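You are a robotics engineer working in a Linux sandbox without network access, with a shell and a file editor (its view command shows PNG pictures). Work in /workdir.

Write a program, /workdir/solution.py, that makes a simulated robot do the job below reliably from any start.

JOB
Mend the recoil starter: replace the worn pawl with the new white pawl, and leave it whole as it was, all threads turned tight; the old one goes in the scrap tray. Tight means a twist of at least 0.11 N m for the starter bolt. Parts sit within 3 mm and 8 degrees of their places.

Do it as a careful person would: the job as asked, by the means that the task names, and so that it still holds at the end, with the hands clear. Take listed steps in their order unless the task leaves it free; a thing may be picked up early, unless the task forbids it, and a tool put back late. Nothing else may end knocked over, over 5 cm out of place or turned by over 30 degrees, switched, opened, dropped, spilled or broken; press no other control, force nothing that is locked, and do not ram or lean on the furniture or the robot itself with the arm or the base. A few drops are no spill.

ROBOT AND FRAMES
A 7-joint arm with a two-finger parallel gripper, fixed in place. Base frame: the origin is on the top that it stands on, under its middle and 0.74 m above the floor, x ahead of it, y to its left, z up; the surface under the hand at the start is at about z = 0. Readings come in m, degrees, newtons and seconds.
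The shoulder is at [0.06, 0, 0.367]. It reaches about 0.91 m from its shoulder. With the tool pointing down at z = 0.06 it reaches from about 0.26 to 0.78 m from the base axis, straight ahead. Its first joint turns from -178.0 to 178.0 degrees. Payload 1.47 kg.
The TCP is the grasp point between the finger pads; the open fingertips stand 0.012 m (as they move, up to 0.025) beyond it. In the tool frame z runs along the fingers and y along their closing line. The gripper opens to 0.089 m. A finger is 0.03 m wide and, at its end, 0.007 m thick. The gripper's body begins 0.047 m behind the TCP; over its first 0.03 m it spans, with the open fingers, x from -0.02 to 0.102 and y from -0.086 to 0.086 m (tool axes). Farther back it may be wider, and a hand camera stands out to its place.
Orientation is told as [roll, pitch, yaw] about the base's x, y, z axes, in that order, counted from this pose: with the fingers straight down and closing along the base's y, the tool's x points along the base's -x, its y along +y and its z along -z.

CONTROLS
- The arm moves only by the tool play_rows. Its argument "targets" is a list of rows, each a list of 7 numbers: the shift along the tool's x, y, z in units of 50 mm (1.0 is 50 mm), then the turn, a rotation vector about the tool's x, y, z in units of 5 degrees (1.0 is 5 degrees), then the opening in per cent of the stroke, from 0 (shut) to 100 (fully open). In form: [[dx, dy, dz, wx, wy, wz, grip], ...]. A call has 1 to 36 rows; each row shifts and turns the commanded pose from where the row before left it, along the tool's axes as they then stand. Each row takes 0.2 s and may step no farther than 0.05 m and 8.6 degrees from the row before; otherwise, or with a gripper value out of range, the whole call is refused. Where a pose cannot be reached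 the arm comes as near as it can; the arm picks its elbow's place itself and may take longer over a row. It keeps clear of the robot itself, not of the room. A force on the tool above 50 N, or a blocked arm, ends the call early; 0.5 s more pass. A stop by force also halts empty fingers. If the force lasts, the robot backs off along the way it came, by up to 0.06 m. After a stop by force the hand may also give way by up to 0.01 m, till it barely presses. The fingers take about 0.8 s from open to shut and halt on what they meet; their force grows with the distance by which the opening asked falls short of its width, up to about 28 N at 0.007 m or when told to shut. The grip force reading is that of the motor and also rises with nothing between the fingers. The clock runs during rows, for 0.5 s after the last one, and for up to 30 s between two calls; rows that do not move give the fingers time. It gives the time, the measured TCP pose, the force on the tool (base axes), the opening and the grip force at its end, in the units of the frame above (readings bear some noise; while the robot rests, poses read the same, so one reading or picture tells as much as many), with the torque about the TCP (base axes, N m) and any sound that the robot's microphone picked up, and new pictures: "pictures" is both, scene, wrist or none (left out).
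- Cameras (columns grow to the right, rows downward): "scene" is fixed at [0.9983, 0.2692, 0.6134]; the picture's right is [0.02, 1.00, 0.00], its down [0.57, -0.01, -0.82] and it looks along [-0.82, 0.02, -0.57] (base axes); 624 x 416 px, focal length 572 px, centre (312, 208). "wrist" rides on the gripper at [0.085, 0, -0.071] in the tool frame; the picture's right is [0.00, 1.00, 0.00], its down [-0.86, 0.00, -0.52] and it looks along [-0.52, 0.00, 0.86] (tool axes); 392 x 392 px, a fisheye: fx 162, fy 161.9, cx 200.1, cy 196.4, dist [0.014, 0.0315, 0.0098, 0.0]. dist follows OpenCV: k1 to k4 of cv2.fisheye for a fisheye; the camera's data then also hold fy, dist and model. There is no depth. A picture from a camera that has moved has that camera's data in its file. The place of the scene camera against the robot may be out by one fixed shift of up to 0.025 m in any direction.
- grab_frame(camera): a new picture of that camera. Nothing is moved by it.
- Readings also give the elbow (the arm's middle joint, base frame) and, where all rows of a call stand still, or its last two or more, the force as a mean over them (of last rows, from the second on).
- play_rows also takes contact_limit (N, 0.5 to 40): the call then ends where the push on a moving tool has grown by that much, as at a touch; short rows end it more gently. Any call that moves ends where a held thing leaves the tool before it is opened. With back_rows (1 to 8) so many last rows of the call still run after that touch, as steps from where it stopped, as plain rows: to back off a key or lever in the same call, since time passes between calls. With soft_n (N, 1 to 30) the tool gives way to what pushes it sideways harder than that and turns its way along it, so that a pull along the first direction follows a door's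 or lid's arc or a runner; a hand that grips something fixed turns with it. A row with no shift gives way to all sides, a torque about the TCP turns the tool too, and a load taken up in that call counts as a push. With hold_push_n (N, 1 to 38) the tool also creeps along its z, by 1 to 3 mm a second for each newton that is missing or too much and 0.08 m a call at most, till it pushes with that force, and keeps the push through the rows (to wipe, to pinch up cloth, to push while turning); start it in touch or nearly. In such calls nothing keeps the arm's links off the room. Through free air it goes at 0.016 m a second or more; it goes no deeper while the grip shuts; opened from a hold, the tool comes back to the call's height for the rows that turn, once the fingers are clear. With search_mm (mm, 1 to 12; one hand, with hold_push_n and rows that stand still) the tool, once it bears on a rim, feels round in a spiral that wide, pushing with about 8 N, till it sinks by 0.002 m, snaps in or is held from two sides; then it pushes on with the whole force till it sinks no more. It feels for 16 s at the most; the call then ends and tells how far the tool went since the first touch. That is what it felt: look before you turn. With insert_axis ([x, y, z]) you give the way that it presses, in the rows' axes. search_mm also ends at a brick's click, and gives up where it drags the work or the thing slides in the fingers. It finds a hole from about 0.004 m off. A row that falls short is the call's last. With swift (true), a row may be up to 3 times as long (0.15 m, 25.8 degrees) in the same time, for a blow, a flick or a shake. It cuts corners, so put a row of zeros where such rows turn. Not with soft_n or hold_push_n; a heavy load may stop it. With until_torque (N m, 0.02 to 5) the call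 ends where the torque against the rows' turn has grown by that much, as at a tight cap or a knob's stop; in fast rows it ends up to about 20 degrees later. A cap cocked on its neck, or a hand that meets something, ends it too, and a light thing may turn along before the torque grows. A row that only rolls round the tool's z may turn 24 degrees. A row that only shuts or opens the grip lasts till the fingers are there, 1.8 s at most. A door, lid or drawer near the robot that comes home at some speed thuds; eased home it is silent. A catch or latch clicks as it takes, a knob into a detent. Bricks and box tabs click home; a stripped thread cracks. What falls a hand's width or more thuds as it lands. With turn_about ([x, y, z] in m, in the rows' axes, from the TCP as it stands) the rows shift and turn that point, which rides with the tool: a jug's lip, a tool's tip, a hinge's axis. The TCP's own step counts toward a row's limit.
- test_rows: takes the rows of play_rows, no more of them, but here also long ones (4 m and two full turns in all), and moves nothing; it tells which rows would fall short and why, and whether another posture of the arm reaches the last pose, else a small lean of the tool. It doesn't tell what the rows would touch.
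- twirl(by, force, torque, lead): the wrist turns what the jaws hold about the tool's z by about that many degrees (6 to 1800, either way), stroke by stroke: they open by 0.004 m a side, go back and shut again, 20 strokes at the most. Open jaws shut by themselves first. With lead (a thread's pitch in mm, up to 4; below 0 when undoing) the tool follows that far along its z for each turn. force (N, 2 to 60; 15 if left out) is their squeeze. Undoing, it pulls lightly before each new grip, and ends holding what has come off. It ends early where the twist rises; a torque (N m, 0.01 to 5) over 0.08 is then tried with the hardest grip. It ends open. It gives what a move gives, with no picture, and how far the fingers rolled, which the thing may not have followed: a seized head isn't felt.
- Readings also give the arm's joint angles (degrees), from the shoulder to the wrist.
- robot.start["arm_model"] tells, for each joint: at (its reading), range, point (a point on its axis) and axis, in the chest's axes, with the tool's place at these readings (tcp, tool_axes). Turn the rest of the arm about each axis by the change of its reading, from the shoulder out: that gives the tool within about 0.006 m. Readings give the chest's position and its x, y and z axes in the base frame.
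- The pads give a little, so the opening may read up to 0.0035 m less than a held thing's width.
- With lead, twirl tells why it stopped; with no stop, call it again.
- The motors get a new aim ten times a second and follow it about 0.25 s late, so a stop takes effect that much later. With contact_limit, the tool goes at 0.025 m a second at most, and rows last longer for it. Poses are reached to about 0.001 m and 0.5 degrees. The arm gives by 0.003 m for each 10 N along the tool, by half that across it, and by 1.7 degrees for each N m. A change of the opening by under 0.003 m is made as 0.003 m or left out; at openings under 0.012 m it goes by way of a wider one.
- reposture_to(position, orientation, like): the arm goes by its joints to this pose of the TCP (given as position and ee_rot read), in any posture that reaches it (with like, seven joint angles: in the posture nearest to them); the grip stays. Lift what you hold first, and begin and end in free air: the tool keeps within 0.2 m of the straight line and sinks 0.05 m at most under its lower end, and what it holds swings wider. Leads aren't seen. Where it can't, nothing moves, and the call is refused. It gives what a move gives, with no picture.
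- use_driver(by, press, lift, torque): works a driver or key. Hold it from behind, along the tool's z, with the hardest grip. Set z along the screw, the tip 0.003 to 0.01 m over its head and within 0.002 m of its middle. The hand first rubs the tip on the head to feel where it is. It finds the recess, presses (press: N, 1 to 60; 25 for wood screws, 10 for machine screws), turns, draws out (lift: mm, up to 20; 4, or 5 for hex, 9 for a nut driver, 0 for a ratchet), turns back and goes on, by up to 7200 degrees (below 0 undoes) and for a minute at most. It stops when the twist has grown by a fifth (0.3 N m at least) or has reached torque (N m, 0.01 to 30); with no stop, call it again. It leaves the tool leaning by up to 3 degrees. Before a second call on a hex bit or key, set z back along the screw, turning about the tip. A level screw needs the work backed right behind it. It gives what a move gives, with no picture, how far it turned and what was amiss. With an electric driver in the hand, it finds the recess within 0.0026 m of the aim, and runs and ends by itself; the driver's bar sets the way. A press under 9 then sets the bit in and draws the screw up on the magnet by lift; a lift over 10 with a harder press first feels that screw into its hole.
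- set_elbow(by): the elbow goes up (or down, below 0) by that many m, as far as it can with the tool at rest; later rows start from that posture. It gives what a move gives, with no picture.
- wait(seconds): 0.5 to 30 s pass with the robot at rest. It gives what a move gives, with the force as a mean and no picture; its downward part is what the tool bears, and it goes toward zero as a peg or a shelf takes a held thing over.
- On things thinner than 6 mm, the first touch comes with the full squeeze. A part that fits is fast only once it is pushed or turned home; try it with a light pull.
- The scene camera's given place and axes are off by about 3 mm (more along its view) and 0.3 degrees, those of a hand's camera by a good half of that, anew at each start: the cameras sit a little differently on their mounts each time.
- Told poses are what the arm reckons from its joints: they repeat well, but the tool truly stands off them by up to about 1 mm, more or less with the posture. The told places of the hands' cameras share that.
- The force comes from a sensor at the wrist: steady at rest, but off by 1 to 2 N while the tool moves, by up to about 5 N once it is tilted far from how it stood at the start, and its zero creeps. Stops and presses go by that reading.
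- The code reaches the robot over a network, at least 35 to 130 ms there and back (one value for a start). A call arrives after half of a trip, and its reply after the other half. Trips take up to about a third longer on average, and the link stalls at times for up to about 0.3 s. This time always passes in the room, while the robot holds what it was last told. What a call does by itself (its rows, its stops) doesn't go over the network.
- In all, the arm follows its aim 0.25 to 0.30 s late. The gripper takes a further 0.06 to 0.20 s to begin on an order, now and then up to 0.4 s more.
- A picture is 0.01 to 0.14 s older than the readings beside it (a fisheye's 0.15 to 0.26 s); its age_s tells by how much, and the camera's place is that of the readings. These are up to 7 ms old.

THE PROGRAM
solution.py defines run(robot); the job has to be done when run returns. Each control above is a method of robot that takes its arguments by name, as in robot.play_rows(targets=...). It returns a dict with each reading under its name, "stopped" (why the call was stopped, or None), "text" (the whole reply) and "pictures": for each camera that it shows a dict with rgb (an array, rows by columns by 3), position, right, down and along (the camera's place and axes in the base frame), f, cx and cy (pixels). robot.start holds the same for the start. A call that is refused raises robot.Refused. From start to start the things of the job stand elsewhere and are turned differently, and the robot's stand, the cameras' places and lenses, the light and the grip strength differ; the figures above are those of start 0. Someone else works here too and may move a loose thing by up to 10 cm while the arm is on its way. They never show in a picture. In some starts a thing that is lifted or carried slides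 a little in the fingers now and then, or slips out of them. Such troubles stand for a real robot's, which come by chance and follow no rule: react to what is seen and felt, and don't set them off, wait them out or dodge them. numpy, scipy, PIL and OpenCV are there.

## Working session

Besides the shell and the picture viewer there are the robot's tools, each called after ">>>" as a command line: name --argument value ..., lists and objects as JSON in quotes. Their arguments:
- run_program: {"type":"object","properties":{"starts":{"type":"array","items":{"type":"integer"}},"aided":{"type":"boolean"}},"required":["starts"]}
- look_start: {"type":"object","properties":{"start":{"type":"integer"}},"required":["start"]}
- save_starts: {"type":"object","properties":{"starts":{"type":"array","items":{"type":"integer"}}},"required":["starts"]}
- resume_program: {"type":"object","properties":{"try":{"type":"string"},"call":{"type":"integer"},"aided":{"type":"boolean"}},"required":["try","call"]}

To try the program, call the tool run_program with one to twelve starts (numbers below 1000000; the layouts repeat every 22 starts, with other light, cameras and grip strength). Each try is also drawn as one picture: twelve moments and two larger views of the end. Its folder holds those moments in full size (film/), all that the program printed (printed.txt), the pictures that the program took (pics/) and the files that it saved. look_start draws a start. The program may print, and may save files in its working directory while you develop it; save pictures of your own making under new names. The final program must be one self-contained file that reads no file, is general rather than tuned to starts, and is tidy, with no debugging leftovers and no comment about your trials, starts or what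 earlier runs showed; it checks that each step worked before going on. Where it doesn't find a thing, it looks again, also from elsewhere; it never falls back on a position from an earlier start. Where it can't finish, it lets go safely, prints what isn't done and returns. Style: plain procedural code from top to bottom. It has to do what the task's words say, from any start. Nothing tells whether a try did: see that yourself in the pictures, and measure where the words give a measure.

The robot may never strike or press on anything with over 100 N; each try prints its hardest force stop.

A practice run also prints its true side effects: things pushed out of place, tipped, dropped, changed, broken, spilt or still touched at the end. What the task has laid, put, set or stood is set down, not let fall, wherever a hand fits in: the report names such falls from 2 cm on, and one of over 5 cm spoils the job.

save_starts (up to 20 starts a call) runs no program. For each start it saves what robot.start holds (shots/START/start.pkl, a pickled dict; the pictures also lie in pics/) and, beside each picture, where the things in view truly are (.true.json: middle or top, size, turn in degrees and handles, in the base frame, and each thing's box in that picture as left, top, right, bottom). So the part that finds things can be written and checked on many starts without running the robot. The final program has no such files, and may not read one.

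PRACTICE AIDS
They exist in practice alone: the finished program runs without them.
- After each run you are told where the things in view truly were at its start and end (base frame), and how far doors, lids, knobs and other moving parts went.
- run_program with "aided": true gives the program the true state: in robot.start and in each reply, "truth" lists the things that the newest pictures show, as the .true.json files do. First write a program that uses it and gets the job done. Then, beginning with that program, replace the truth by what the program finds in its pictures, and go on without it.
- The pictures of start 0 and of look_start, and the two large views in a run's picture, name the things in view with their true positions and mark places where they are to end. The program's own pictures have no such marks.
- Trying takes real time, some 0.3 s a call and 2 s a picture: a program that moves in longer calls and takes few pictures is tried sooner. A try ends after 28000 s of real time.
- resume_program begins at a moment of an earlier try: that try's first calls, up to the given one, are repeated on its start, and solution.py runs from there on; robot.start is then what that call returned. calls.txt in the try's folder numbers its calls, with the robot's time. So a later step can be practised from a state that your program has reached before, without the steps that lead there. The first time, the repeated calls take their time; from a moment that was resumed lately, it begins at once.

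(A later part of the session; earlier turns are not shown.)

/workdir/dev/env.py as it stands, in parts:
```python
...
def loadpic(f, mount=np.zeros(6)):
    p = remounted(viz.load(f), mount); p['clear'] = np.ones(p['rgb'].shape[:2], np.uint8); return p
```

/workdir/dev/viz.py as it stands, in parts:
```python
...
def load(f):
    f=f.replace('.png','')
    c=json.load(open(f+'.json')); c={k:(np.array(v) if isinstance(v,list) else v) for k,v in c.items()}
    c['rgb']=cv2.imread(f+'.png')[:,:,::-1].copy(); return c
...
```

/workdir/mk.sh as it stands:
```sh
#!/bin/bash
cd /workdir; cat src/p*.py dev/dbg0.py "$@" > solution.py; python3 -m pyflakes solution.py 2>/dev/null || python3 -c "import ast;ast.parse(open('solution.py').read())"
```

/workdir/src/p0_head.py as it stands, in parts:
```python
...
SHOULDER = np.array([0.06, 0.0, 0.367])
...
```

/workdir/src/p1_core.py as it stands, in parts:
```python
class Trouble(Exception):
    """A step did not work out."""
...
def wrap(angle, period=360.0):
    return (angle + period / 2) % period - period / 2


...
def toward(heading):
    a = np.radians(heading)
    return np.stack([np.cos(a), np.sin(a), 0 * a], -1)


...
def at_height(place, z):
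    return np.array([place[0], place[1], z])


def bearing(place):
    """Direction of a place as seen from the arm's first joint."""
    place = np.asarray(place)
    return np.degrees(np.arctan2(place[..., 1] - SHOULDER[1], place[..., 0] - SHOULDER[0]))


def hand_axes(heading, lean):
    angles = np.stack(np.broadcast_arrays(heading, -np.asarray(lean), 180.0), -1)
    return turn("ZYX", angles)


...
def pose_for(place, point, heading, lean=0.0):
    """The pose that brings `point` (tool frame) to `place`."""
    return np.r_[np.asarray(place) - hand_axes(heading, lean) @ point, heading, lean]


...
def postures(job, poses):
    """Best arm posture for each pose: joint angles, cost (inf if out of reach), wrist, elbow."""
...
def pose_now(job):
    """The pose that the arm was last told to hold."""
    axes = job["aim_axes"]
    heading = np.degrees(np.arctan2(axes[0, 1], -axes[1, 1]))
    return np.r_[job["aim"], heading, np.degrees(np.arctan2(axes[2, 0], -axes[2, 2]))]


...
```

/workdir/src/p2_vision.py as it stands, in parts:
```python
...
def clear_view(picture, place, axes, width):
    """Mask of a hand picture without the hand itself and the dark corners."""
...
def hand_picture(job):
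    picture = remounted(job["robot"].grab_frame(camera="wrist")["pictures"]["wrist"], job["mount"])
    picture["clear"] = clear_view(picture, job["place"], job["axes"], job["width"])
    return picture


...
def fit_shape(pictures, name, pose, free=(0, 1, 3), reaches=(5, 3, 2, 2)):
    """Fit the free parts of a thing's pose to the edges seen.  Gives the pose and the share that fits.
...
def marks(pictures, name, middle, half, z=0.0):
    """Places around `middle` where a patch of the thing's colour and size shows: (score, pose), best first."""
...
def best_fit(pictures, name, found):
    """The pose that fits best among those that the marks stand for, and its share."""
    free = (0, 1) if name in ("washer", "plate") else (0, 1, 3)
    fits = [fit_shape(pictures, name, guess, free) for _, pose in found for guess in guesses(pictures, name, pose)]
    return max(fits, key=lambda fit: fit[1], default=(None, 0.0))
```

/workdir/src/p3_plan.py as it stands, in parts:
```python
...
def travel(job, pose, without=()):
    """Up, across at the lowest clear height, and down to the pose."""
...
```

```bash
cd /workdir && cat src/p3_plan.py src/p4_hands.py
```

```text
# ---------------------------------------------------------------- keeping clear

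def edge_points(corners, spacing):
    """Points along the top outline of a convex piece."""
    hull = cv2.convexHull(np.float32(corners[:, :2]))[:, 0]
    hull = np.vstack([hull, hull[:1]])
    run = np.r_[0, np.cumsum(np.linalg.norm(np.diff(hull, axis=0), axis=1))]
    at = np.linspace(0, run[-1], int(run[-1] / spacing) + 4)
    return np.c_[np.interp(at, run, hull[:, 0]), np.interp(at, run, hull[:, 1]), np.full(len(at), corners[:, 2].max())]


def obstacles(job, without=()):
    """Points on all that the hand must not touch."""
    extras = {"starter": [box(0.013, 0.042, 0.03) + [HANDLE_OUT, 0, 0], disc(0.06, REEL_TOP), disc(0.044, 0.047),
                          disc(0.017, 0.062), disc(0.008, BOLT_SEAT + BOLT_LENGTH)],
              "block": [box(0.013, 0.016, BLOCK_TOP)], "plate": [disc(HUB_WIDTH / 2, 0.013)]}
    points = [job["fixed"]]
    for name, pose in job["things"].items():
        if name not in without:
            points += [edge_points(placed(pose, piece), 0.006) for piece in shape_of(name)[0] + extras.get(name, [])]
    return np.vstack(points)


def clearance(job, poses, width, without=()):
    """For each pose, how far the hand and its load are from anything else."""
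    tip, half = tip_reach(width), width / 2
    boxes = [((-FINGER_HALF, half, tip - 0.02), (FINGER_HALF, half + 0.008, tip)),
             ((-FINGER_HALF, half, tip - 0.05), (FINGER_HALF, half + 0.018, tip - 0.016)),
             ((-0.02, 0, -0.05), (0.02, half + 0.042, tip - 0.04)),
             ((-0.025, 0, -0.1), (0.03, 0.086, -0.047)),
             ((0, 0, -0.15), (0.105, 0.035, -0.047)),
             ((-0.045, 0, -0.3), (0.05, 0.06, -0.09))]
    if job["held"]:
        load = np.vstack(shape_of(job["held"][0])[0]) @ job["held"][2].T + job["held"][1]
        boxes.append((load.min(0) * [1, 0, 1], load.max(0)))
    low, high = np.array(boxes).transpose(1, 0, 2)
    points, gaps = obstacles(job, without), []
    for pose in np.atleast_2d(poses):
        own = (points - pose[:3]) @ hand_axes(*pose[3:])
        own[:, 1] = abs(own[:, 1])
        own = own[(abs(own[:, 0]) < 0.16) & (own[:, 1] < 0.14), None]
        outside = np.maximum(low - own, own - high)
        gap = np.linalg.norm(np.maximum(outside, 0), axis=-1) + np.minimum(outside.max(-1), 0)
        gap[:, 3:6] -= 0.008
        gaps.append(gap.min(initial=0.05))
    return np.array(gaps)


def easiest(job, plans, width, without=(), extra=0.0):
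    """Index of the plan (one pose or several) that is best in reach and clearest."""
    plans = np.array(plans).reshape(len(plans), -1, 5)
    _, cost, wrists, _ = postures(job, plans.reshape(-1, 5))
    cost, wrists = cost.reshape(plans.shape[:2]).sum(1) + extra, wrists.reshape(len(plans), -1, 1, 3)
    best, least = None, np.inf
    for index in np.argsort(cost):
        if cost[index] >= least:
            break
        gap = min(clearance(job, plans[index], np.broadcast_to(width, len(plans))[index], without).min(),
                  np.linalg.norm(wrists[index] - job["fixed"], axis=-1).min() - 0.08)
        total = cost[index] + 6 * max(1 - gap / 0.012, 0) ** 2 + 20 * (gap < 0.001)
        if total < least:
            best, least = index, total
    if best is None:
        raise Trouble("a place is out of reach")
    return best


def travel(job, pose, without=()):
    """Up, across at the lowest clear height, and down to the pose."""
    start, ways = pose_now(job), []
    for z in np.arange(max(start[2], pose[2]), 0.37, 0.01):
        ends = [np.r_[end[:2], z, end[3:]] for end in (start, pose)]
        ways.append((clearance(job, leg(*ends, 0.02, 8), job["width"], without).min(), ends))
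        if ways[-1][0] > 0.01:
            break
    ends = max(ways, key=lambda way: way[0])[1]
    stations = [end for end, other in zip(ends, (start, pose)) if end[2] > other[2] + 0.001]
    stopped = go(job, *[station for station in stations for _ in range(2)], pose, rest=2)
    if stopped:
        raise Trouble("the arm was stopped on its way: " + stopped)
    raise_elbow(job)


def free_places(job, radius, spacing):
    """Places on the bare bench with that much room around them."""
    room = ndimage.distance_transform_edt(job["bare"]) * MAP_CELL
    stride = round(spacing / MAP_CELL)
    places = job["grid"][::stride, ::stride][room[::stride, ::stride] > radius]
    gaps = np.linalg.norm(places[:, None, :2] - obstacles(job)[:, :2], axis=-1).min(1)
    return places[gaps > radius]


def stances(place, leans=(0,)):
    """Headings all round, with leans, for working at a place."""
    return [(bearing(place) + heading, lean) for lean in leans for heading in range(-150, 151, 15)]


# ---------------------------------------------------------------- looking

def look_down_on(job, place, heading=None, height=0.17):
    """A hand picture with the camera straight above a place."""
    heading = pose_now(job)[3] - bearing(job["aim"]) + bearing(place) if heading is None else heading
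    poses = np.array([pose_for(at_height(place, height + more), CAMERA, *stance)
                      for more in (0, 0.04, 0.1) for stance in stances(place, (0, -15, -30, 15))])
    extra = abs(wrap(poses[:, 3] - heading)) / 120 + abs(poses[:, 4]) / 25 + 20 * poses[:, 2]
    travel(job, poses[easiest(job, poses, job["width"], extra=extra)])
    return hand_picture(job)


def on_bench(job, name, found):
    """The marks that lie on the bench and not within another thing."""
    def possible(pose):
        around = pose[:3] + disc(abs(shape_of(name)[0][0][:, :2]).max() + 0.03, 0)
        taken = any(cv2.pointPolygonTest(cv2.convexHull(np.float32(placed(place, shape_of(other)[0][0])[:, :2])),
                                         tuple(pose[:2]), True) > -0.002
                    for other, place in job["things"].items() if other in ("starter", "tray", "block") and other != name)
        return on_grid(job["grid"], job["bench"], around).mean() > 0.3 and not taken
    return [mark for mark in found if possible(mark[1])]


def recognise(job, name, pictures, middle, half):
    """The pose of a thing on the bench near `middle`, or None."""
    found = on_bench(job, name, marks(pictures, name, middle, half, LYING.get(name, 0)))
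    pose, share = best_fit(pictures, name, [mark for mark in found[:4] if mark[0] > SURE[name][0]])
    return pose if share > SURE[name][1] else None


def find(job, name, heading=None):
    """Look at a thing from above: where it last was, else wherever something like it shows."""
    height = {"starter": 0.21, "tray": 0.24}.get(name, 0.17)
    leads, tried = [job["things"][name]] if name in job["things"] else [], []
    for search in range(4):
        for lead in leads:
            if all(np.linalg.norm(lead[:2] - other[:2]) > 0.04 for other in tried) and in_reach(lead):
                tried.append(lead)
                for _ in range(3):
                    pose = recognise(job, name, [look_down_on(job, lead, heading, height)], lead, 0.14)
                    if pose is None:
                        break
                    job["things"][name] = pose
                    if np.linalg.norm(pose[:2] - lead[:2]) < 0.02:
                        return pose
                    lead = pose
        views = job["survey"] if search == 0 and not tried else survey_pictures(job, job["middle"], (search - 1) * 25)
        found = [on_bench(job, name, marks(pictures, name, job["middle"], 0.55, LYING.get(name, 0)))[:2]
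                 for pictures in (views, [scene_picture(job)])]
        leads = [pose for _, pose in sorted(found[0] + found[1], key=lambda mark: -mark[0])]
    raise Trouble(f"the {name} is not to be seen")


def in_reach(place):
    return 0.1 < np.linalg.norm(place[:2] - SHOULDER[:2]) < 0.87


def survey_pictures(job, middle, aside=0, shifts=((0, 0),)):
    """Hand pictures from high above the work, facing two ways."""
    facing = bearing(middle) + aside
    place = SHOULDER + toward(facing) * np.clip(np.linalg.norm(middle[:2] - SHOULDER[:2]), 0.35, 0.55)
    pictures = []
    for heading in sorted((facing - 45, facing + 45), key=lambda heading: abs(wrap(heading - pose_now(job)[3]))):
        for shift in shifts:
            travel(job, np.r_[place[:2] + shift, SURVEY_HEIGHT, heading, 0])
            pictures.append(hand_picture(job))
    return pictures


def first_look(job):
    """The rough middle of the work: between the starter and the tray."""
    go(job, np.r_[job["aim"][:2], max(job["aim"][2], SURVEY_HEIGHT), pose_now(job)[3], 0], rest=2)
    raise_elbow(job)
    for facing in (90, 0, -90, None):
        pictures = [scene_picture(job), hand_picture(job)]
        best = [max([mark for picture in pictures for mark in marks([picture], name, SHOULDER, 0.75)],
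                    key=lambda mark: mark[0], default=(0, None)) for name in ("starter", "tray")]
        if best[0][0] > SURE["starter"][0]:
            near = best[1][0] > SURE["tray"][0] and np.linalg.norm(best[1][1][:2] - best[0][1][:2]) < 0.55
            return (best[0][1] + best[int(near)][1])[:3] / 2
        if facing is not None:
            travel(job, np.r_[job["aim"], bearing(job["aim"]) + facing, 0])
    raise Trouble("the starter is not to be seen")


def survey(job):
    """Find the things, the free bench and the leaflet, and learn how the hand camera truly sits."""
    job["middle"] = first_look(job)
    pictures = survey_pictures(job, job["middle"], shifts=((0, 0), (0.05, 0), (0, 0.05)))
    starter, share = best_fit(pictures[-1:], "starter", marks(pictures[-3:], "starter", job["middle"], 0.4)[:1])
    if share < 0.3:
        raise Trouble("the starter is not to be seen")
    job["grid"] = level_grid(at_height(job["middle"], 0), 0.65, MAP_CELL)
    job["bare"] = bare_bench(pictures, job["grid"], starter)
    high = np.vstack([high_points(pictures[:3]), high_points(pictures[3:])])
    board, job["leaflet"] = leaning_board(high, job["grid"], job["bare"])
    job["fixed"] = np.vstack([job["fixed"], board])
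    unseen = ~mosaic(pictures, job["grid"])[1] & (job["grid"] @ job["leaflet"][:3] + job["leaflet"][3] < 0)
    job["bench"] = ndimage.binary_fill_holes(ndimage.binary_closing(job["bare"], iterations=8)) | unseen
    job["things"]["starter"] = starter
    views = []
    side = np.sign(wrap(pose_now(job)[3] - bearing(job["aim"])))
    for facing, z in ((120, 0.15), (40, 0.1), (-40, 0.15), (-120, 0.1)):
        place = SHOULDER + toward(bearing(starter)) * max(np.linalg.norm(starter[:2] - SHOULDER[:2]), 0.24)
        travel(job, np.r_[place[:2], z, bearing(starter) + side * facing, 0])
        views.append(hand_picture(job))
    starter = recognise(job, "starter", views, starter, 0.14)
    if starter is not None:
        starter, share = fit_shape(views, "starter", np.r_[starter, np.zeros(6)], (0, 1, 3, *range(5, 11)))
    if starter is None or share < 0.7:
        raise Trouble("the views of the starter do not agree")
    job["things"]["starter"], job["mount"] = starter[:5], starter[5:]
    job["survey"] = [remounted(picture, job["mount"]) for picture in pictures]
    for name in ("tray", "block"):
        pose = recognise(job, name, job["survey"], job["middle"], 0.55)
        job["things"][name] = find(job, name) if pose is None else pose


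# ---------------------------------------------------------------- taking and putting

def low_grip(place, heading, lean, width):
    """The pose that shuts the fingers on something at `place`, their lowest corner at its height."""
    side = -1 if lean >= 0 else 1
    ahead = -side * np.interp(abs(lean), [0, 20, 45, 65], [-FINGER_HALF, -0.006, 0, 0.0035])
    return pose_for(place + ahead * toward(heading), [side * FINGER_HALF, 0, tip_reach(width)], heading, lean)


def lowest_tip(job):
    """Height of the lowest corner of the fingers."""
    return job["place"][2] + tip_reach(job["width"]) * job["axes"][2, 2] - FINGER_HALF * abs(job["axes"][2, 0])


def shut_on(job, name, pose, width, slack=0.0025):
    """Shut the fingers, check that the thing is between them, and note how it sits in the hand."""
    set_opening(job, 0)
    if abs(job["width"] - width) > slack:
        raise Trouble(f"the {name} is not in the fingers")
    job["things"].pop(name, None)
    job["held"] = [name, (pose[:3] - job["place"]) @ job["axes"] * [1, 0, 1], job["axes"].T @ thing_axes(pose)]


def take_from_bench(job, name, pose, grip, width):
    """From just above: touch the bench with the fingertips, ease off, shut and lift."""
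    go(job, raised(grip, 0.018))
    if not go(job, raised(grip, -0.005), step=0.003, contact_limit=3) or lowest_tip(job) > 0.003:
        raise Trouble(f"the fingers do not come down beside the {name}")
    bench = lowest_tip(job)
    go(job, raised(pose_now(job), 0.001 + (tip_reach(job["width"]) - tip_reach(width)) * job["axes"][2, 2]))
    shut_on(job, name, raised(pose, bench), width)
    lift(job, 0.015)


def lift(job, height):
    width = job["width"]
    if go(job, raised(pose_now(job), height), step=0.006) or job["width"] < width - 0.004:
        raise Trouble(f"the {job['held'][0]} slipped from the fingers")


def carrying(job, place, heading, lean=0.0):
    """The pose that brings the held thing's origin to a place."""
    return pose_for(place[:3], job["held"][1], heading, lean)


def held_pose(job):
    _, point, axes = job["held"]
    axes = job["axes"] @ axes
    return np.r_[job["place"] + job["axes"] @ point, np.degrees(np.arctan2(-axes[0, 1], axes[1, 1])),
                 np.degrees(np.arctan2(axes[2, 0], axes[2, 2]))]


def let_go(job, rise=0.025, spare=0.012):
    """Open a little and rise.  Gives the pose in which the thing was left."""
    pose = held_pose(job)
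    job["held"] = None
    set_opening(job, job["width"] + spare)
    go(job, raised(pose_now(job), rise), step=0.01)
    return pose


def set_down(job, pose):
    """Lower the held thing till it touches, about at that pose of the hand, and let it go."""
    name = job["held"][0]
    travel(job, raised(pose, 0.01))
    if not feel_down(job, 0.018):
        raise Trouble(f"nothing bears the {name}")
    job["things"][name] = let_go(job)


# ---------------------------------------------------------------- turning the new pawl over

def choose_station(job):
    """A free place, and a heading along which the hand can lie low behind it."""
    starter, plane = job["things"]["starter"], job["leaflet"]
    options = [(place, bearing(place) + side * facing) for place in free_places(job, 0.04, 0.024)
               for side in (-1, 1) for facing in range(45, 136, 15)
               if 0.28 < np.linalg.norm(place[:2] - SHOULDER[:2]) < 0.66]
    options = [(place, heading) for place, heading in options
               if (place - 0.35 * toward(heading)) @ plane[:3] + plane[3] < -0.05]
    plans = [[low_grip(place + shift * toward(heading), heading, lean, PAWL_LENGTH)
              for shift, lean in ((-0.012, LOW_LEAN), (0.012, 0))] for place, heading in options]
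    extra = [3 * np.linalg.norm(place[:2] - starter[:2]) for place, _ in options]
    if not options:
        raise Trouble("there is no room to turn the pawl over")
    return options[easiest(job, plans, PAWL_LENGTH + 0.04, ("pawl",), extra)]


def pawl_grips(pawl):
    """Ways to take a lying pawl from above: (pose of the hand, width, how much less it is liked)."""
    grips, tip = [], toward(pawl[3] + 90)
    for lean in (0, -15, 15, -28, 28, 40):
        for facing in (0, 180):
            for shift in (0, -0.006, 0.006, -0.011, 0.011) if lean == 0 else (0,):
                place = at_height(pawl, 0) + shift * toward(pawl[3])
                grips.append((low_grip(place, pawl[3] + facing, lean, PAWL_LENGTH), PAWL_LENGTH,
                              abs(lean) / 30 + 60 * abs(shift)))
            if wrap(pawl[4] - 180) == 0 or lean == 0:
                place = at_height(pawl, 0) + (-0.004 if pawl[4] == 180 else 0.009) * tip
                grips.append((low_grip(place, pawl[3] + 90 + facing, lean, PAWL_WIDTH), PAWL_WIDTH, 1 + abs(lean) / 30))
    return grips


def best_pawl_grip(job, name, pawl):
    grips = pawl_grips(pawl)
    poses, widths, extra = (np.array(column) for column in zip(*grips))
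    return grips[easiest(job, poses, widths + 0.012, (name,), extra)][:2]


def take_pawl(job, pawl, grip, width):
    set_opening(job, width + 0.012)
    travel(job, raised(grip, 0.035))
    take_from_bench(job, "pawl", pawl, grip, width)


def flat_grip(pawl):
    """The grip with the hand lying low: by the middle to roll the pawl, by its top to fit it."""
    behind = PAWL_THICK / 2 if pawl[4] == 90 else 0
    return low_grip(at_height(pawl, 0) - behind * toward(pawl[3]), pawl[3], LOW_LEAN, PAWL_LENGTH)


def ready_pawl(job):
    """Get the new pawl onto its straight side, where the hand can take it with the peg pointing ahead."""
    for _ in range(8):
        pawl = find(job, "pawl", job["things"].get("pawl", [None] * 4)[3])
        place, heading = job["station"]
        if np.linalg.norm(pawl[:2] - place[:2]) > 0.018 or abs(wrap(pawl[3] - heading)) > 12:
            grip, width = best_pawl_grip(job, "pawl", pawl)
            take_pawl(job, pawl, grip, width)
            turns = np.array([0, -60, 60, -120, 120])
            poses = [carrying(job, at_height(place, pawl[2]), grip[3] + heading - pawl[3] + off, grip[4]) for off in turns]
            set_down(job, poses[easiest(job, poses, width + 0.012, extra=abs(turns) / 6)])
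        elif pawl[4] != 90:
            take_pawl(job, pawl, flat_grip(pawl), PAWL_LENGTH)
            set_down(job, carrying(job, at_height(place, 0.008), heading))
        else:
            return pawl
    raise Trouble("the new pawl does not come to lie right")
```

```bash
cd /workdir && cat dev/dbg0.py dev/e12.py dev/env.py; ls runs keep keep/d; cat runs/013_start0/log.txt | head -50
```

```text
# ---- debug harness
import functools, pickle, time, traceback
np.set_printoptions(suppress=True, linewidth=200, precision=4)
LOG = open('log.txt', 'w'); TRUTH = []
def say(*a): print(*a, file=LOG, flush=True)
def short(job, tag=''):
    r = job['reply']
    say('   ', tag, r['time'], r['position'], np.round(pose_now(job)[3:], 1), 'err', np.round((job['place'] - job['aim']) * 1000, 1), 'F', r['contact_force'], 'M', r['moment'][2], 'w', r['width'], 'q', np.round(r['joint angles']).astype(int).tolist(), (r['stopped'] or '')[:70])
class Spy:
    def __init__(s, r): s.r = r; s.start = r.start; s.Refused = r.Refused; s.n = 0
    def __getattr__(s, k):
        def f(**kw):
            r = getattr(s.r, k)(**kw); s.n += 1
            if k == 'grab_frame' and r.get('truth'): TRUTH[:] = r['truth']
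            return r
        return f
def tr(job, *names):
    job['robot'].grab_frame(camera='wrist')
    for t in TRUTH:
        if any(n in t['name'] for n in names): say('    T', t['name'], t.get('centre'), t['yaw'], t.get('tilt'), t.get('foot_top_z'))
def brief(v):
    if isinstance(v, (str, int, bool, type(None))): return str(v)
    if isinstance(v, float): return '%.4f' % v
    if isinstance(v, np.ndarray): return str(v) if v.size < 12 else '..'
    if isinstance(v, tuple): return '(' + ', '.join(brief(x) for x in v) + ')'
    return '.'
def trace(*names, state=False):
    def wrapit(name, fn):
        def g(*a, **k):
            if not state: say('#%d' % JOB[0]['robot'].n, name, *[brief(x) for x in a if not isinstance(x, dict)])
            r = fn(*a, **k)
            if state: short(JOB[0], '#%d ' % JOB[0]['robot'].n + name + str(list(k.values()) or ''))
            elif r is not None: say('   =', name, brief(r))
            return r
        return g
    for n in names:
        if n in globals(): globals()[n] = wrapit(n, globals()[n])
JOB = []
_begin = begin
def begin(robot):
    JOB[:] = [_begin(Spy(robot))]; return JOB[0]
def save(job, tag):
    pickle.dump({k: v for k, v in job.items() if k not in ('robot', 'reply')}, open('job_%s.pkl' % tag, 'wb')); say('SAVED', tag, 'call', job['robot'].n)
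trace('play', 'set_opening', 'spin', state=True)
trace('find', 'recognise', 'first_look', 'choose_station', 'take_from_bench', 'set_down', 'let_go', 'shut_on', 'sight', 'fit_in', 'see_held', 'see_seated')
_sd = set_down
def set_down(job, pose):
    tr(job, 'white'); _sd(job, pose); tr(job, 'white')
def run(robot):
    job = begin(robot)
    survey(job); say(job['things'], job['mount'])
    job['station'] = choose_station(job)
    pawl = ready_pawl(job); save(job, 'ready')
    take_pawl(job, pawl, flat_grip(pawl), PAWL_LENGTH); tr(job, 'white'); say(held_pose(job))
    P = pose_now(job); travel(job, np.r_[P[:2], 0.08, P[3], -25]); tr(job, 'white'); say(held_pose(job))
    job['robot'].grab_frame(camera='scene')
import pickle, sys, time, glob, json
exec(''.join(open(f).read() for f in sorted(glob.glob('/workdir/src/p*.py'))))
from viz import tile
import viz
def data(s): return pickle.load(open('/workdir/keep/d/%d.pkl' % s, 'rb'))
ALL = sorted(int(f.split('/')[-1][:-4]) for f in glob.glob('/workdir/keep/d/*.pkl'))
def crop(p, c, half, scale, gain=1):
    u, v = np.round(project(p, c)).astype(int)
    im = cv2.getRectSubPix(np.ascontiguousarray(p['rgb'][:, :, ::-1]), (2*half+1, 2*half+1), (float(u), float(v)))
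    im = cv2.resize(im, None, fx=scale, fy=scale, interpolation=cv2.INTER_CUBIC)
    return cv2.convertScaleAbs(im, alpha=gain), lambda P: (project(p, P) - [u - half, v - half] + 0.5) * scale - 0.5
def loadpic(f, mount=np.zeros(6)):
    p = remounted(viz.load(f), mount); p['clear'] = np.ones(p['rgb'].shape[:2], np.uint8); return p
keep:
007
009
010
011_13
cal0.npy
d

keep/d:
0.pkl
1.pkl
10.pkl
15.pkl
17.pkl
18.pkl
19.pkl
2.pkl
3.pkl
6.pkl
9.pkl

runs:
002_start0
003_start0
004_start0
005_start0
006_start0
007_start0
008_start0
009_start0
010_start0
011_start0
011_start1
011_start10
011_start13
011_start15
011_start17
011_start18
011_start19
011_start2
011_start3
011_start6
011_start9
012_start10
012_start13
012_start17
013_start0
#0 first_look
    #1 play 1.2 [0.4153, 0.3355, 0.3455] [179.9  -0. ] err [-0.1  0.1 -0.1] F [0.0, 0.0, 0.0] M 0.0 w 0.0889 q [36, 3, 7, 110, 0, 67, -136] 
   = first_look [0.346 0.372 0.   ]
    #4 play 8.4 [0.3457, 0.372, 0.3106] [97.5 -0. ] err [-0.3  0.   0.5] F [0.1, 0.1, -0.1] M 0.01 w 0.0889 q [40, 1, 12, 119, 0, 60, -45] 
    #6 play 9.9 [0.3959, 0.3717, 0.3098] [97.4  0. ] err [-0.1 -0.3 -0.2] F [0.1, 0.0, -0.2] M 0.0 w 0.0889 q [38, 7, 10, 112, -2, 62, -48] 
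    #8 play 11.6 [0.346, 0.422, 0.3097] [97.4  0. ] err [-0.   0.  -0.3] F [0.1, 0.1, -0.1] M 0.01 w 0.0889 q [43, 9, 14, 110, -3, 62, -40] 
    #10 play 15.1 [0.3464, 0.3728, 0.3095] [7.4 0. ] err [ 0.3  0.7 -0.4] F [0.1, 0.2, 0.2] M 0.02 w 0.0889 q [43, 1, 10, 119, 0, 60, 46] 
    #12 play 16.6 [0.3959, 0.3724, 0.3097] [7.4 0. ] err [-0.1  0.3 -0.3] F [0.0, -0.1, 0.0] M 0.01 w 0.0889 q [40, 7, 8, 112, -1, 62, 42] 
    #14 play 18.3 [0.3456, 0.4221, 0.3096] [7.4 0. ] err [-0.3  0.1 -0.3] F [0.2, 0.2, 0.1] M 0.0 w 0.0889 q [45, 9, 12, 110, -2, 62, 50] 
    #16 play 23.3 [0.2381, 0.2315, 0.1494] [-67.6  -0. ] err [-0.   0.1 -0.5] F [0.0, 0.1, 0.2] M 0.02 w 0.0889 q [39, -13, 15, 165, 7, 28, 115] 
    #18 play 27.2 [0.2378, 0.232, 0.0997] [12.4  0. ] err [-0.3  0.5 -0.3] F [0.1, 0.1, 0.3] M 0.01 w 0.0889 q [48, 1, 4, 165, 0, 14, 40] 
    #20 play 31.1 [0.238, 0.2318, 0.1494] [92.4  0. ] err [-0.1  0.4 -0.5] F [0.0, 0.0, 0.0] M 0.01 w 0.0889 q [62, -12, -10, 165, -5, 27, -37] 
    #22 play 35.0 [0.2381, 0.2312, 0.1002] [172.4  -0. ] err [-0.  -0.1  0.2] F [0.1, 0.3, 0.1] M 0.01 w 0.0889 q [75, 1, -22, 165, 2, 14, -121] 
#23 recognise starter . [  0.2381   0.2314   0.     405.3371   0.    ] 0.1400
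```

```bash
cd /workdir && ls runs/013_start0 runs/013_start0/pics | head -50; cat dev/viz.py; cat dev/mos.py; ls dev; ls keep/007 keep/009 | head -80
```

```text
runs/013_start0:
calls.txt
film
film.png
log.txt
pics
printed.txt
solution.py

runs/013_start0/pics:
000_scene.json
000_scene.png
000_wrist.json
000_wrist.png
002_scene.json
002_scene.png
003_wrist.json
003_wrist.png
006_wrist.json
006_wrist.png
008_wrist.json
008_wrist.png
010_wrist.json
010_wrist.png
013_wrist.json
013_wrist.png
015_wrist.json
015_wrist.png
017_wrist.json
017_wrist.png
020_wrist.json
020_wrist.png
022_wrist.json
022_wrist.png
025_wrist.json
025_wrist.png
027_wrist.json
027_wrist.png
import numpy as np, cv2, json
def load(f):
    f=f.replace('.png','')
    c=json.load(open(f+'.json')); c={k:(np.array(v) if isinstance(v,list) else v) for k,v in c.items()}
    c['rgb']=cv2.imread(f+'.png')[:,:,::-1].copy(); return c
def project(c,P):
    A=np.array([c['right'],c['down'],c['along']]); q=(np.asarray(P)-c['position'])@A.T
    if 'dist' in c:
        r=np.hypot(q[...,0],q[...,1])+1e-12; t=np.arctan2(r,q[...,2]); k=c['dist']; t2=t*t
        d=t*(1+t2*(k[0]+t2*(k[1]+t2*(k[2]+t2*k[3]))))/r
        return np.stack([c['f']*d*q[...,0]+c['cx'],c['fy']*d*q[...,1]+c['cy']],-1)
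    return np.stack([c['f']*q[...,0]/q[...,2]+c['cx'],c['f']*q[...,1]/q[...,2]+c['cy']],-1)
def plane(c,o,ex,ey,half,res):
    n=int(round(half/res)); g=np.arange(-n,n+1)*res
    P=np.asarray(o)+g[None,:,None]*np.asarray(ex)-g[:,None,None]*np.asarray(ey)
    uv=project(c,P).astype(np.float32)
    return cv2.remap(c['rgb'],uv[...,0],uv[...,1],cv2.INTER_CUBIC)
def ortho(c,o,yaw,half,res,grid=0.005):
    a=np.radians(yaw); im=plane(c,o,[np.cos(a),np.sin(a),0],[-np.sin(a),np.cos(a),0],half,res)
    return gridded(im,res,grid)
def gridded(im,res,grid):
    im=im[:,:,::-1].copy(); n=im.shape[0]//2
    if grid:
        k=int(n*res/grid)
        for i in range(-k,k+1):
            for j in range(-k,k+1):
                cv2.circle(im,(n+int(round(i*grid/res)),n+int(round(j*grid/res))),2 if i==0 or j==0 else 1,(255,255,0) if (i,j)!=(0,0) else (0,0,255),-1)
    return im
def tile(ims,cols):
    H=max(i.shape[0] for i in ims);W=max(i.shape[1] for i in ims)
    ims=[cv2.copyMakeBorder(i,0,H-i.shape[0],0,W-i.shape[1],0) for i in ims]
    while len(ims)%cols: ims.append(np.zeros_like(ims[0]))
    return np.vstack([np.hstack(ims[i:i+cols]) for i in range(0,len(ims),cols)])
import sys, cv2, numpy as np
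# mos.py out scale cols crop(x0,y0,x1,y1 or -) files...
out, sc, cols, crop = sys.argv[1], float(sys.argv[2]), int(sys.argv[3]), sys.argv[4]
ims=[]
for f in sys.argv[5:]:
    im=cv2.imread(f)
    if crop!='-':
        x0,y0,x1,y1=map(int,crop.split(',')); im=im[y0:y1,x0:x1]
    im=cv2.resize(im,None,fx=sc,fy=sc,interpolation=cv2.INTER_CUBIC if sc>=1 else cv2.INTER_AREA)
    cv2.putText(im,'/'.join(f.split('/')[-3::2])[:-4],(3,14),0,0.45,(0,255,255),1)
    ims.append(im)
H=max(i.shape[0] for i in ims);W=max(i.shape[1] for i in ims)
ims=[cv2.copyMakeBorder(i,0,H-i.shape[0],0,W-i.shape[1],0) for i in ims]
while len(ims)%cols: ims.append(np.zeros_like(ims[0]))
cv2.imwrite(out,np.vstack([np.hstack(ims[i:i+cols]) for i in range(0,len(ims),cols)]))
dbg0.py
e1.py
e10.py
e11.py
e12.py
e2.py
e3.py
e4.py
e5.py
e6.py
e7.py
e8.py
e9.py
env.py
fit1.py
fit2.py
fitlib.py
kin.py
lib0.py
mos.py
t1.py
t2.py
t3.py
t4.py
t5.py
t6.py
t7.py
t8.py
v1.py
v2.py
viz.py
keep/007:
090_wrist.json
090_wrist.png
097_wrist.json
097_wrist.png
099_wrist.json
099_wrist.png
105_wrist.json
105_wrist.png
109_wrist.json
109_wrist.png
115_wrist.json
115_wrist.png
117_wrist.json
117_wrist.png
123_wrist.json
123_wrist.png
128_wrist.json
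128_wrist.png
131_wrist.json
131_wrist.png
134_wrist.json
134_wrist.png
138_wrist.json
138_wrist.png
141_wrist.json
141_wrist.png
144_wrist.json
144_wrist.png
148_wrist.json
148_wrist.png
151_wrist.json
151_wrist.png
156_wrist.json
156_wrist.png
162_wrist.json
162_wrist.png
166_scene.json
166_scene.png

keep/009:
147_wrist.json
147_wrist.png
154_wrist.json
154_wrist.png
160_wrist.json
160_wrist.png
163_wrist.json
163_wrist.png
166_wrist.json
166_wrist.png
170_wrist.json
170_wrist.png
173_wrist.json
173_wrist.png
176_wrist.json
176_wrist.png
179_wrist.json
179_wrist.png
185_wrist.json
185_wrist.png
191_wrist.json
191_wrist.png
197_wrist.json
197_wrist.png
203_wrist.json
203_wrist.png
212_wrist.json
212_wrist.png
217_wrist.json
217_wrist.png
220_wrist.json
220_wrist.png
225_wrist.json
225_wrist.png
231_wrist.json
231_wrist.png
234_wrist.json
234_wrist.png
237_wrist.json
```

View /workdir/start0/pics/000_scene.png

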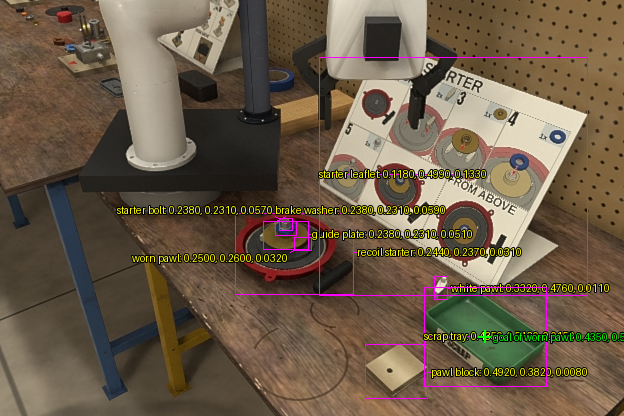

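```bash
cd /workdir && mkdir -p keep/013 && cp runs/013_start0/pics/0{20,22,25,27}_wrist.* keep/013/ && cat > dev/t9.py <<'E'
exec(open('/workdir/dev/env.py').read())
views=[loadpic('keep/013/%03d_wrist'%i) for i in (20,22,25,27)]
for p,(z,h) in zip(views,((.1494,-67.6),(.0997,12.4),(.1494,92.4),(.1002,172.4))):
    p['clear']=clear_view(p,np.array([.2381,.2315,z]),hand_axes(h,0),.089)
st=np.array([0.2381,0.2314,0,405.3371,0])
m=marks(views,'starter',st,0.14); print(m[:3])
print(best_fit(views,'starter',m[:1]))
print(fit_shape(views, "starter", np.r_[st, np.zeros(6)], (0, 1, 3, *range(5, 11))))
print(fit_shape(views, "starter", np.r_[st, np.zeros(6)], (0, 1, 3, *range(5, 11)),(8,5,3,2,2)))
E
python3 dev/t9.py
```

```text
[(np.float64(0.9625057578086853), array([0.2381, 0.2314, 0.    , 0.    , 0.    ]))]
(array([2.37970687e-01, 2.31037165e-01, 0.00000000e+00, 4.06075444e+02,
       0.00000000e+00]), np.float64(0.36083984303719063))
(array([ 2.37973896e-01,  2.30938843e-01,  0.00000000e+00,  4.05473837e+02,
        0.00000000e+00,  2.00308448e-03,  1.18646559e-03,  3.56392372e-03,
       -4.47190486e-03,  1.81092299e-03,  1.12533872e-03]), np.float64(0.9281131354034823))
(array([ 2.37973896e-01,  2.30938842e-01,  0.00000000e+00,  4.05473837e+02,
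        0.00000000e+00,  2.00308593e-03,  1.18647034e-03,  3.56392443e-03,
       -4.47192874e-03,  1.81092940e-03,  1.12534421e-03]), np.float64(0.9281131689130092))
```

```bash
cd /workdir && python3 - <<'E'
s=open('src/p3_plan.py').read()
a=s.index('    views = []\n    side = np.sign'); b=s.index('    job["survey"] = [remounted')
s=s[:a]+'    learn_mount(job)\n'+s[b:]
new='''def learn_mount(job):
    """Learn how the hand camera truly sits, from four views of the starter that have to agree."""
    for _ in range(3):
        starter, views = job["things"]["starter"], []
        place = SHOULDER + toward(bearing(starter)) * max(np.linalg.norm(starter[:2] - SHOULDER[:2]), 0.24)
        side = 1 if wrap(pose_now(job)[3] - bearing(job["aim"])) > 0 else -1
        for facing, z in ((120, 0.15), (40, 0.1), (-40, 0.15), (-120, 0.1)):
            travel(job, np.r_[place[:2], z, bearing(starter) + side * facing, 0])
            views.append(hand_picture(job))
        starter = best_fit(views[-2:], "starter", marks(views[-2:], "starter", starter, 0.14)[:1])[0]
        if starter is None:
            break
        job["things"]["starter"] = starter
        starter, share = fit_shape(views, "starter", np.r_[starter, np.zeros(6)], (0, 1, 3, *range(5, 11)))
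        if share > 0.7:
            job["things"]["starter"], job["mount"] = starter[:5], starter[5:]
            return
    raise Trouble("the views of the starter do not agree")


def survey(job):'''
s=s.replace('def survey(job):',new).replace('"""Find the things, the free bench and the leaflet, and learn how the hand camera truly sits."""','"""Find the things, the free bench and the leaflet."""')
open('src/p3_plan.py','w').write(s)
E
./mk.sh dev/e12.py
```

```text
(no output)
```

>>> run_program --starts '[0]' --aided true

```text
start 0: the program crashed; ended at 71 s after 37 calls; force stops 0; side effects: st pawl2 is still touched; picture: runs/014_start0/film.png
truly, at the start (base frame, m): recoil starter middle [0.244, 0.237, 0.031], turned 45.0 degrees; white pawl middle [0.332, 0.476, 0.011], turned 60.0 degrees; guide plate middle [0.238, 0.231, 0.051], turned 45.0 degrees; brake washer middle [0.238, 0.231, 0.059], turned 45.0 degrees; starter bolt middle [0.238, 0.231, 0.057], turned 45.0 degrees; worn pawl middle [0.25, 0.26, 0.032], turned 45.0 degrees; scrap top [0.435, 0.513, 0.004], turned 36.0 degrees; pawl block middle [0.492, 0.382, 0.008], turned 36.0 degrees; scrap tray middle [0.435, 0.513, 0.015], turned 36.0 degrees; starter leaflet middle [0.118, 0.499, 0.133], turned 38.0 degrees
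truly, at the end (base frame, m): recoil starter middle [0.244, 0.237, 0.031], turned 45.0 degrees; white pawl middle [0.226, 0.202, 0.032], turned -135.0 degrees; white pawl middle [0.455, 0.267, 0.03], turned -79.0 degrees; guide plate middle [0.238, 0.231, 0.051], turned 45.0 degrees; brake washer middle [0.238, 0.231, 0.059], turned 45.0 degrees; starter bolt middle [0.238, 0.231, 0.057], turned 45.0 degrees; worn pawl middle [0.25, 0.26, 0.032], turned 45.0 degrees; scrap top [0.435, 0.513, 0.004], turned 36.0 degrees; pawl block middle [0.492, 0.382, 0.008], turned 36.0 degrees; scrap tray middle [0.435, 0.513, 0.015], turned 36.0 degrees; starter leaflet middle [0.118, 0.499, 0.133], turned 38.0 degrees
Traceback (most recent call last):
  File "solution.py", line 1041, in run
    pawl = ready_pawl(job); save(job, 'ready')
  File "solution.py", line 980, in ready_pawl
    set_down(job, poses[easiest(job, poses, width + 0.012, extra=abs(turns) / 6)])
    ~~~~~~~~^^^^^^^^^^^^^^^^^^^^^^^^^^^^^^^^^^^^^^^^^^^^^^^^^^^^^^^^^^^^^^^^^^^^^^
  File "solution.py", line 1036, in set_down
    tr(job, 'white'); _sd(job, pose); tr(job, 'white')
                      ~~~^^^^^^^^^^^
  File "solution.py", line 1019, in g
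    r = fn(*a, **k)
  File "solution.py", line 915, in set_down
    raise Trouble(f"nothing bears the {name}")
<run_path>.Trouble: nothing bears the pawl
```

```bash
cd /workdir && tail -n +14 runs/014_start0/log.txt | cut -c1-230
```

```text
#23 recognise tray . [0.346 0.372 0.   ] 0.5500
   = recognise [ 0.4346  0.5133  0.     35.7635  0.    ]
#23 recognise block . [0.346 0.372 0.   ] 0.5500
   = recognise [ 0.4919  0.3823  0.     35.5788  0.    ]
{'starter': array([  0.238 ,   0.2309,   0.    , 405.5459,   0.    ]), 'tray': array([ 0.4346,  0.5133,  0.    , 35.7635,  0.    ]), 'block': array([ 0.4919,  0.3823,  0.    , 35.5788,  0.    ])} [ 0.0019  0.0013  0.0036 -0.0038  
#23 choose_station
   = choose_station ([0.466 0.228 0.   ], 74.3175)
#23 find pawl None
    #25 play 49.2 [0.4332, 0.4792, 0.0987] [179.1   0. ] err [ 0.2  0.5 -0.3] F [-0.1, -0.2, 0.1] M 0.0 w 0.0889 q [64, 45, -15, 93, 16, 44, -137] 
#26 recognise pawl . [ 0.348   0.48    0.0057 60.      0.    ] 0.1400
   = recognise [  0.3319   0.4755   0.0057 240.2718 180.    ]
   = find [  0.3319   0.4755   0.0057 240.2718 180.    ]
    #27 set_opening 51.3 [0.4331, 0.4791, 0.0988] [179.1   0. ] err [ 0.1  0.4 -0.2] F [-0.1, 0.0, 0.1] M 0.0 w 0.0475 q [64, 45, -15, 93, 16, 44, -137] 
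    #28 play 56.1 [0.3293, 0.4709, 0.063] [60.3 40. ] err [ 0.1  0.1 -0.3] F [0.1, -0.7, 0.4] M 0.06 w 0.0475 q [88, 40, -24, 118, 158, 17, -143] 
#28 take_from_bench pawl [  0.3319   0.4755   0.0057 240.2718 180.    ] [  0.3292   0.4708   0.0284 420.2718  40.    ] 0.0360
    #29 play 57.1 [0.3298, 0.4707, 0.0457] [60.3 40. ] err [ 0.5 -0.  -0.6] F [0.1, -0.4, -0.2] M 0.06 w 0.0475 q [88, 43, -24, 118, 160, 19, -143] 
    #30 play[3] 59.4 [0.3296, 0.471, 0.0272] [60.3 40. ] err [0.3 0.2 0.3] F [-0.1, -0.8, 1.1] M 0.06 w 0.0475 q [89, 46, -25, 116, 161, 20, -142] stopped in row 8: the force on the tool changed by as much as was aske
    #31 play 60.2 [0.3295, 0.4711, 0.0294] [60.3 40. ] err [0.2 0.3 0.5] F [0.0, -0.7, 0.2] M 0.06 w 0.0475 q [89, 46, -25, 117, 161, 20, -142] 
#31 shut_on pawl [  0.3319   0.4755   0.0055 240.2718 180.    ] 0.0360
    #32 set_opening 61.4 [0.3294, 0.471, 0.0293] [60.3 40. ] err [0.1 0.2 0.4] F [-0.2, -0.6, 0.5] M 0.04 w 0.0361 q [89, 46, -25, 117, 161, 20, -142] 
    #33 play 62.6 [0.3295, 0.471, 0.0443] [60.3 40. ] err [0.2 0.1 0.3] F [0.1, -0.6, 0.0] M 0.05 w 0.0361 q [89, 43, -25, 118, 159, 19, -142] 
    T white pawl [0.332, 0.475, 0.025] 60.0 180 [0.015, 0.036]
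#34 set_down [  0.4674   0.2328   0.0296 254.3175  40.    ]
    #35 play 67.4 [0.4555, 0.2726, 0.0649] [-79.5  40. ] err [-0.   0.1 -0. ] F [0.1, 0.0, -0.2] M -0.02 w 0.0361 q [52, 92, -13, 25, 162, -90, -47] 
    #37 play[3.0] 71.4 [0.4538, 0.272, 0.0489] [-79.5  40. ] err [-1.4 -0.5 -0.6] F [0.1, 0.2, 0.0] M -0.01 w 0.0361 q [50, 94, -2, 24, 152, -89, -44] 
```

View /workdir/runs/014_start0/film.png

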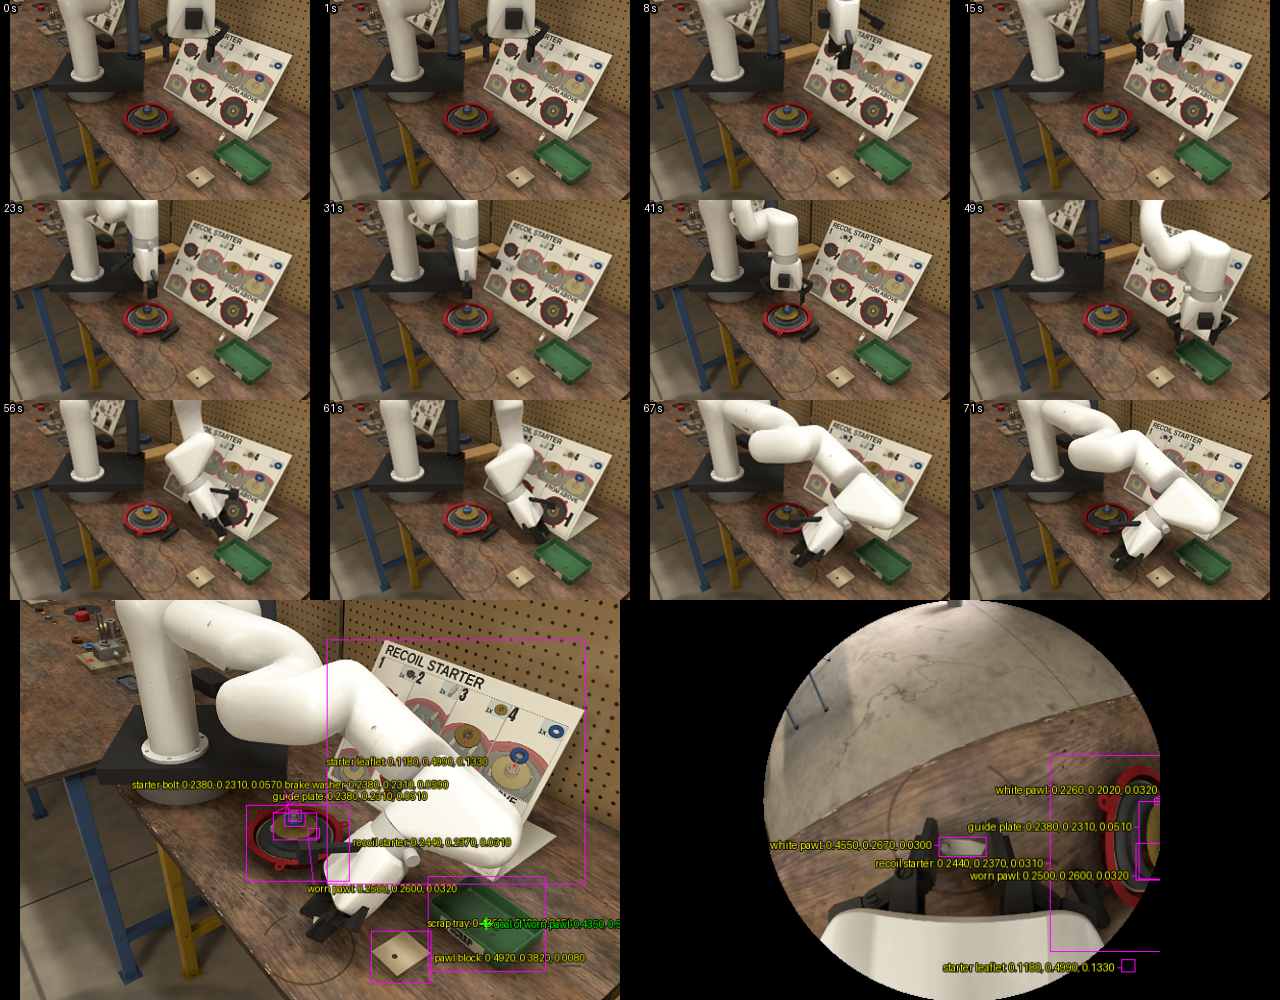

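```bash
cd /workdir && ls shots | head -30; ls shots/0 shots/0/pics; cat > dev/t10.py <<'E'
exec(open('/workdir/dev/env.py').read())
np.set_printoptions(suppress=True, linewidth=200, precision=3)
st=pickle.load(open('shots/0/start.pkl','rb'))
job={'limits':np.array(st['arm_model']['range'])}; print(job['limits'].tolist())
def truth(s):
    T={}
    for f in glob.glob('shots/%d/pics/*.true.json'%s):
        j=json.load(open(f)); j=j if isinstance(j,list) else j['things']
        for t in j: T.setdefault(t['name'],t)
    return T
for s in range(20):
    T=truth(s)
    if 'starter bolt' not in T: print(s,list(T)); continue
    c=np.array(T['starter bolt']['centre']); yaw=T['starter bolt']['yaw']
    seat=at_height(c,0.043)+0.029*toward(yaw)+0.012*toward(yaw+90)
    P=pose_for(seat,[0,0,0.02],yaw,-25)
    V=np.r_[P[:2],0.1,P[3],0]
    q,cost,_,_=postures(job,[V,P])
    print(s,'r %.3f rel %4.0f'%(np.linalg.norm(c[:2]-SHOULDER[:2]),wrap(yaw-bearing(c))),np.round(q).astype(int).tolist(),cost)
E
python3 dev/t10.py
```

```text
0
1
10
11
12
13
14
15
16
17
18
19
2
3
4
5
6
7
8
9
shots/0:
pics
start.pkl

shots/0/pics:
000_scene.json
000_scene.png
000_scene.true.json
000_wrist.json
000_wrist.png
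000_wrist.true.json
[[-175.0, 175.0], [-116.0, 118.0], [-175.0, 175.0], [-3.0, 181.0], [-175.0, 175.0], [-95.0, 178.0], [-175.0, 175.0]]
0 r 0.292 rel   -7 [[58, 6, -4, 158, 2, 17, 8], [43, 25, 8, 134, -1, 45, 8]] [0.001 0.012]
1 r 0.472 rel   87 [[31, 23, -1, 130, 1, 27, -82], [46, 34, -8, 121, -32, 38, -45]] [0.091 0.111]
2 r 0.284 rel  -40 [[31, 5, -1, 159, 0, 16, 38], [22, 23, 2, 139, 18, 41, 15]] [0.019 0.024]
3 r 0.436 rel  129 [[26, 16, 11, 143, -8, 22, -120], [68, 26, -27, 142, -76, 10, -45]] [0.204 0.506]
4 r 0.391 rel  -15 [[57, 19, -1, 137, 0, 24, 15], [55, 37, -1, 112, 7, 56, 8]] [0.003 0.004]
5 r 0.300 rel  -56 [[49, 6, 3, 157, -1, 17, 52], [37, 23, 7, 140, 23, 39, 22]] [0.037 0.046]
6 r 0.430 rel  -66 [[59, 22, -4, 131, 3, 27, 60], [37, 36, 10, 116, 20, 45, 38]] [0.051 0.074]
7 r 0.400 rel   -4 [[36, 20, 4, 135, -3, 25, 8], [44, 39, -5, 109, 6, 58, 0]] [0.003 0.013]
8 r 0.403 rel  -23 [[54, 20, -1, 135, 0, 25, 22], [45, 38, 5, 110, 6, 56, 15]] [0.007 0.015]
9 r 0.233 rel    1 [[-109, -3, 15, 169, 3, 13, 0], [-94, 19, -2, 147, 2, 40, 0]] [0.125 0.   ]
10 r 0.227 rel   25 [[-52, -5, -17, 172, -6, 13, -15], [-59, 17, -4, 150, -8, 38, -8]] [0.242 0.006]
11 r 0.305 rel  -31 [[8, 8, 2, 155, -1, 17, 30], [-2, 26, 6, 134, 11, 44, 15]] [0.012 0.016]
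12 r 0.337 rel  -35 [[27, 12, -7, 149, 4, 20, 30], [14, 29, 0, 127, 15, 47, 15]] [0.015 0.018]
13 r 0.490 rel  101 [[-51, 24, -2, 128, 2, 28, -98], [-35, 33, -11, 124, -39, 31, -52]] [0.127 0.165]
14 r 0.290 rel   54 [[17, 3, 19, 163, -3, 15, -45], [60, 21, -14, 145, -17, 37, -22]] [0.029 0.048]
15 r 0.280 rel  -15 [[22, 4, -3, 160, 1, 16, 15], [12, 24, 3, 137, 6, 44, 8]] [0.003 0.004]
16 r 0.246 rel  -41 [[-59, -1, 17, 167, 1, 14, 38], [-56, 18, 7, 147, 17, 37, 15]] [0.079 0.026]
17 r 0.267 rel   20 [[32, 2, 0, 164, 0, 15, -15], [40, 21, -5, 141, -5, 42, -8]] [0.009 0.005]
18 r 0.346 rel   53 [[26, 10, 6, 152, -3, 19, -45], [46, 26, -6, 133, -20, 42, -22]] [0.029 0.037]
19 r 0.216 rel  -21 [[-48, -5, 20, 172, 8, 13, 15], [-39, 17, 4, 150, 9, 37, 8]] [0.259 0.007]
```

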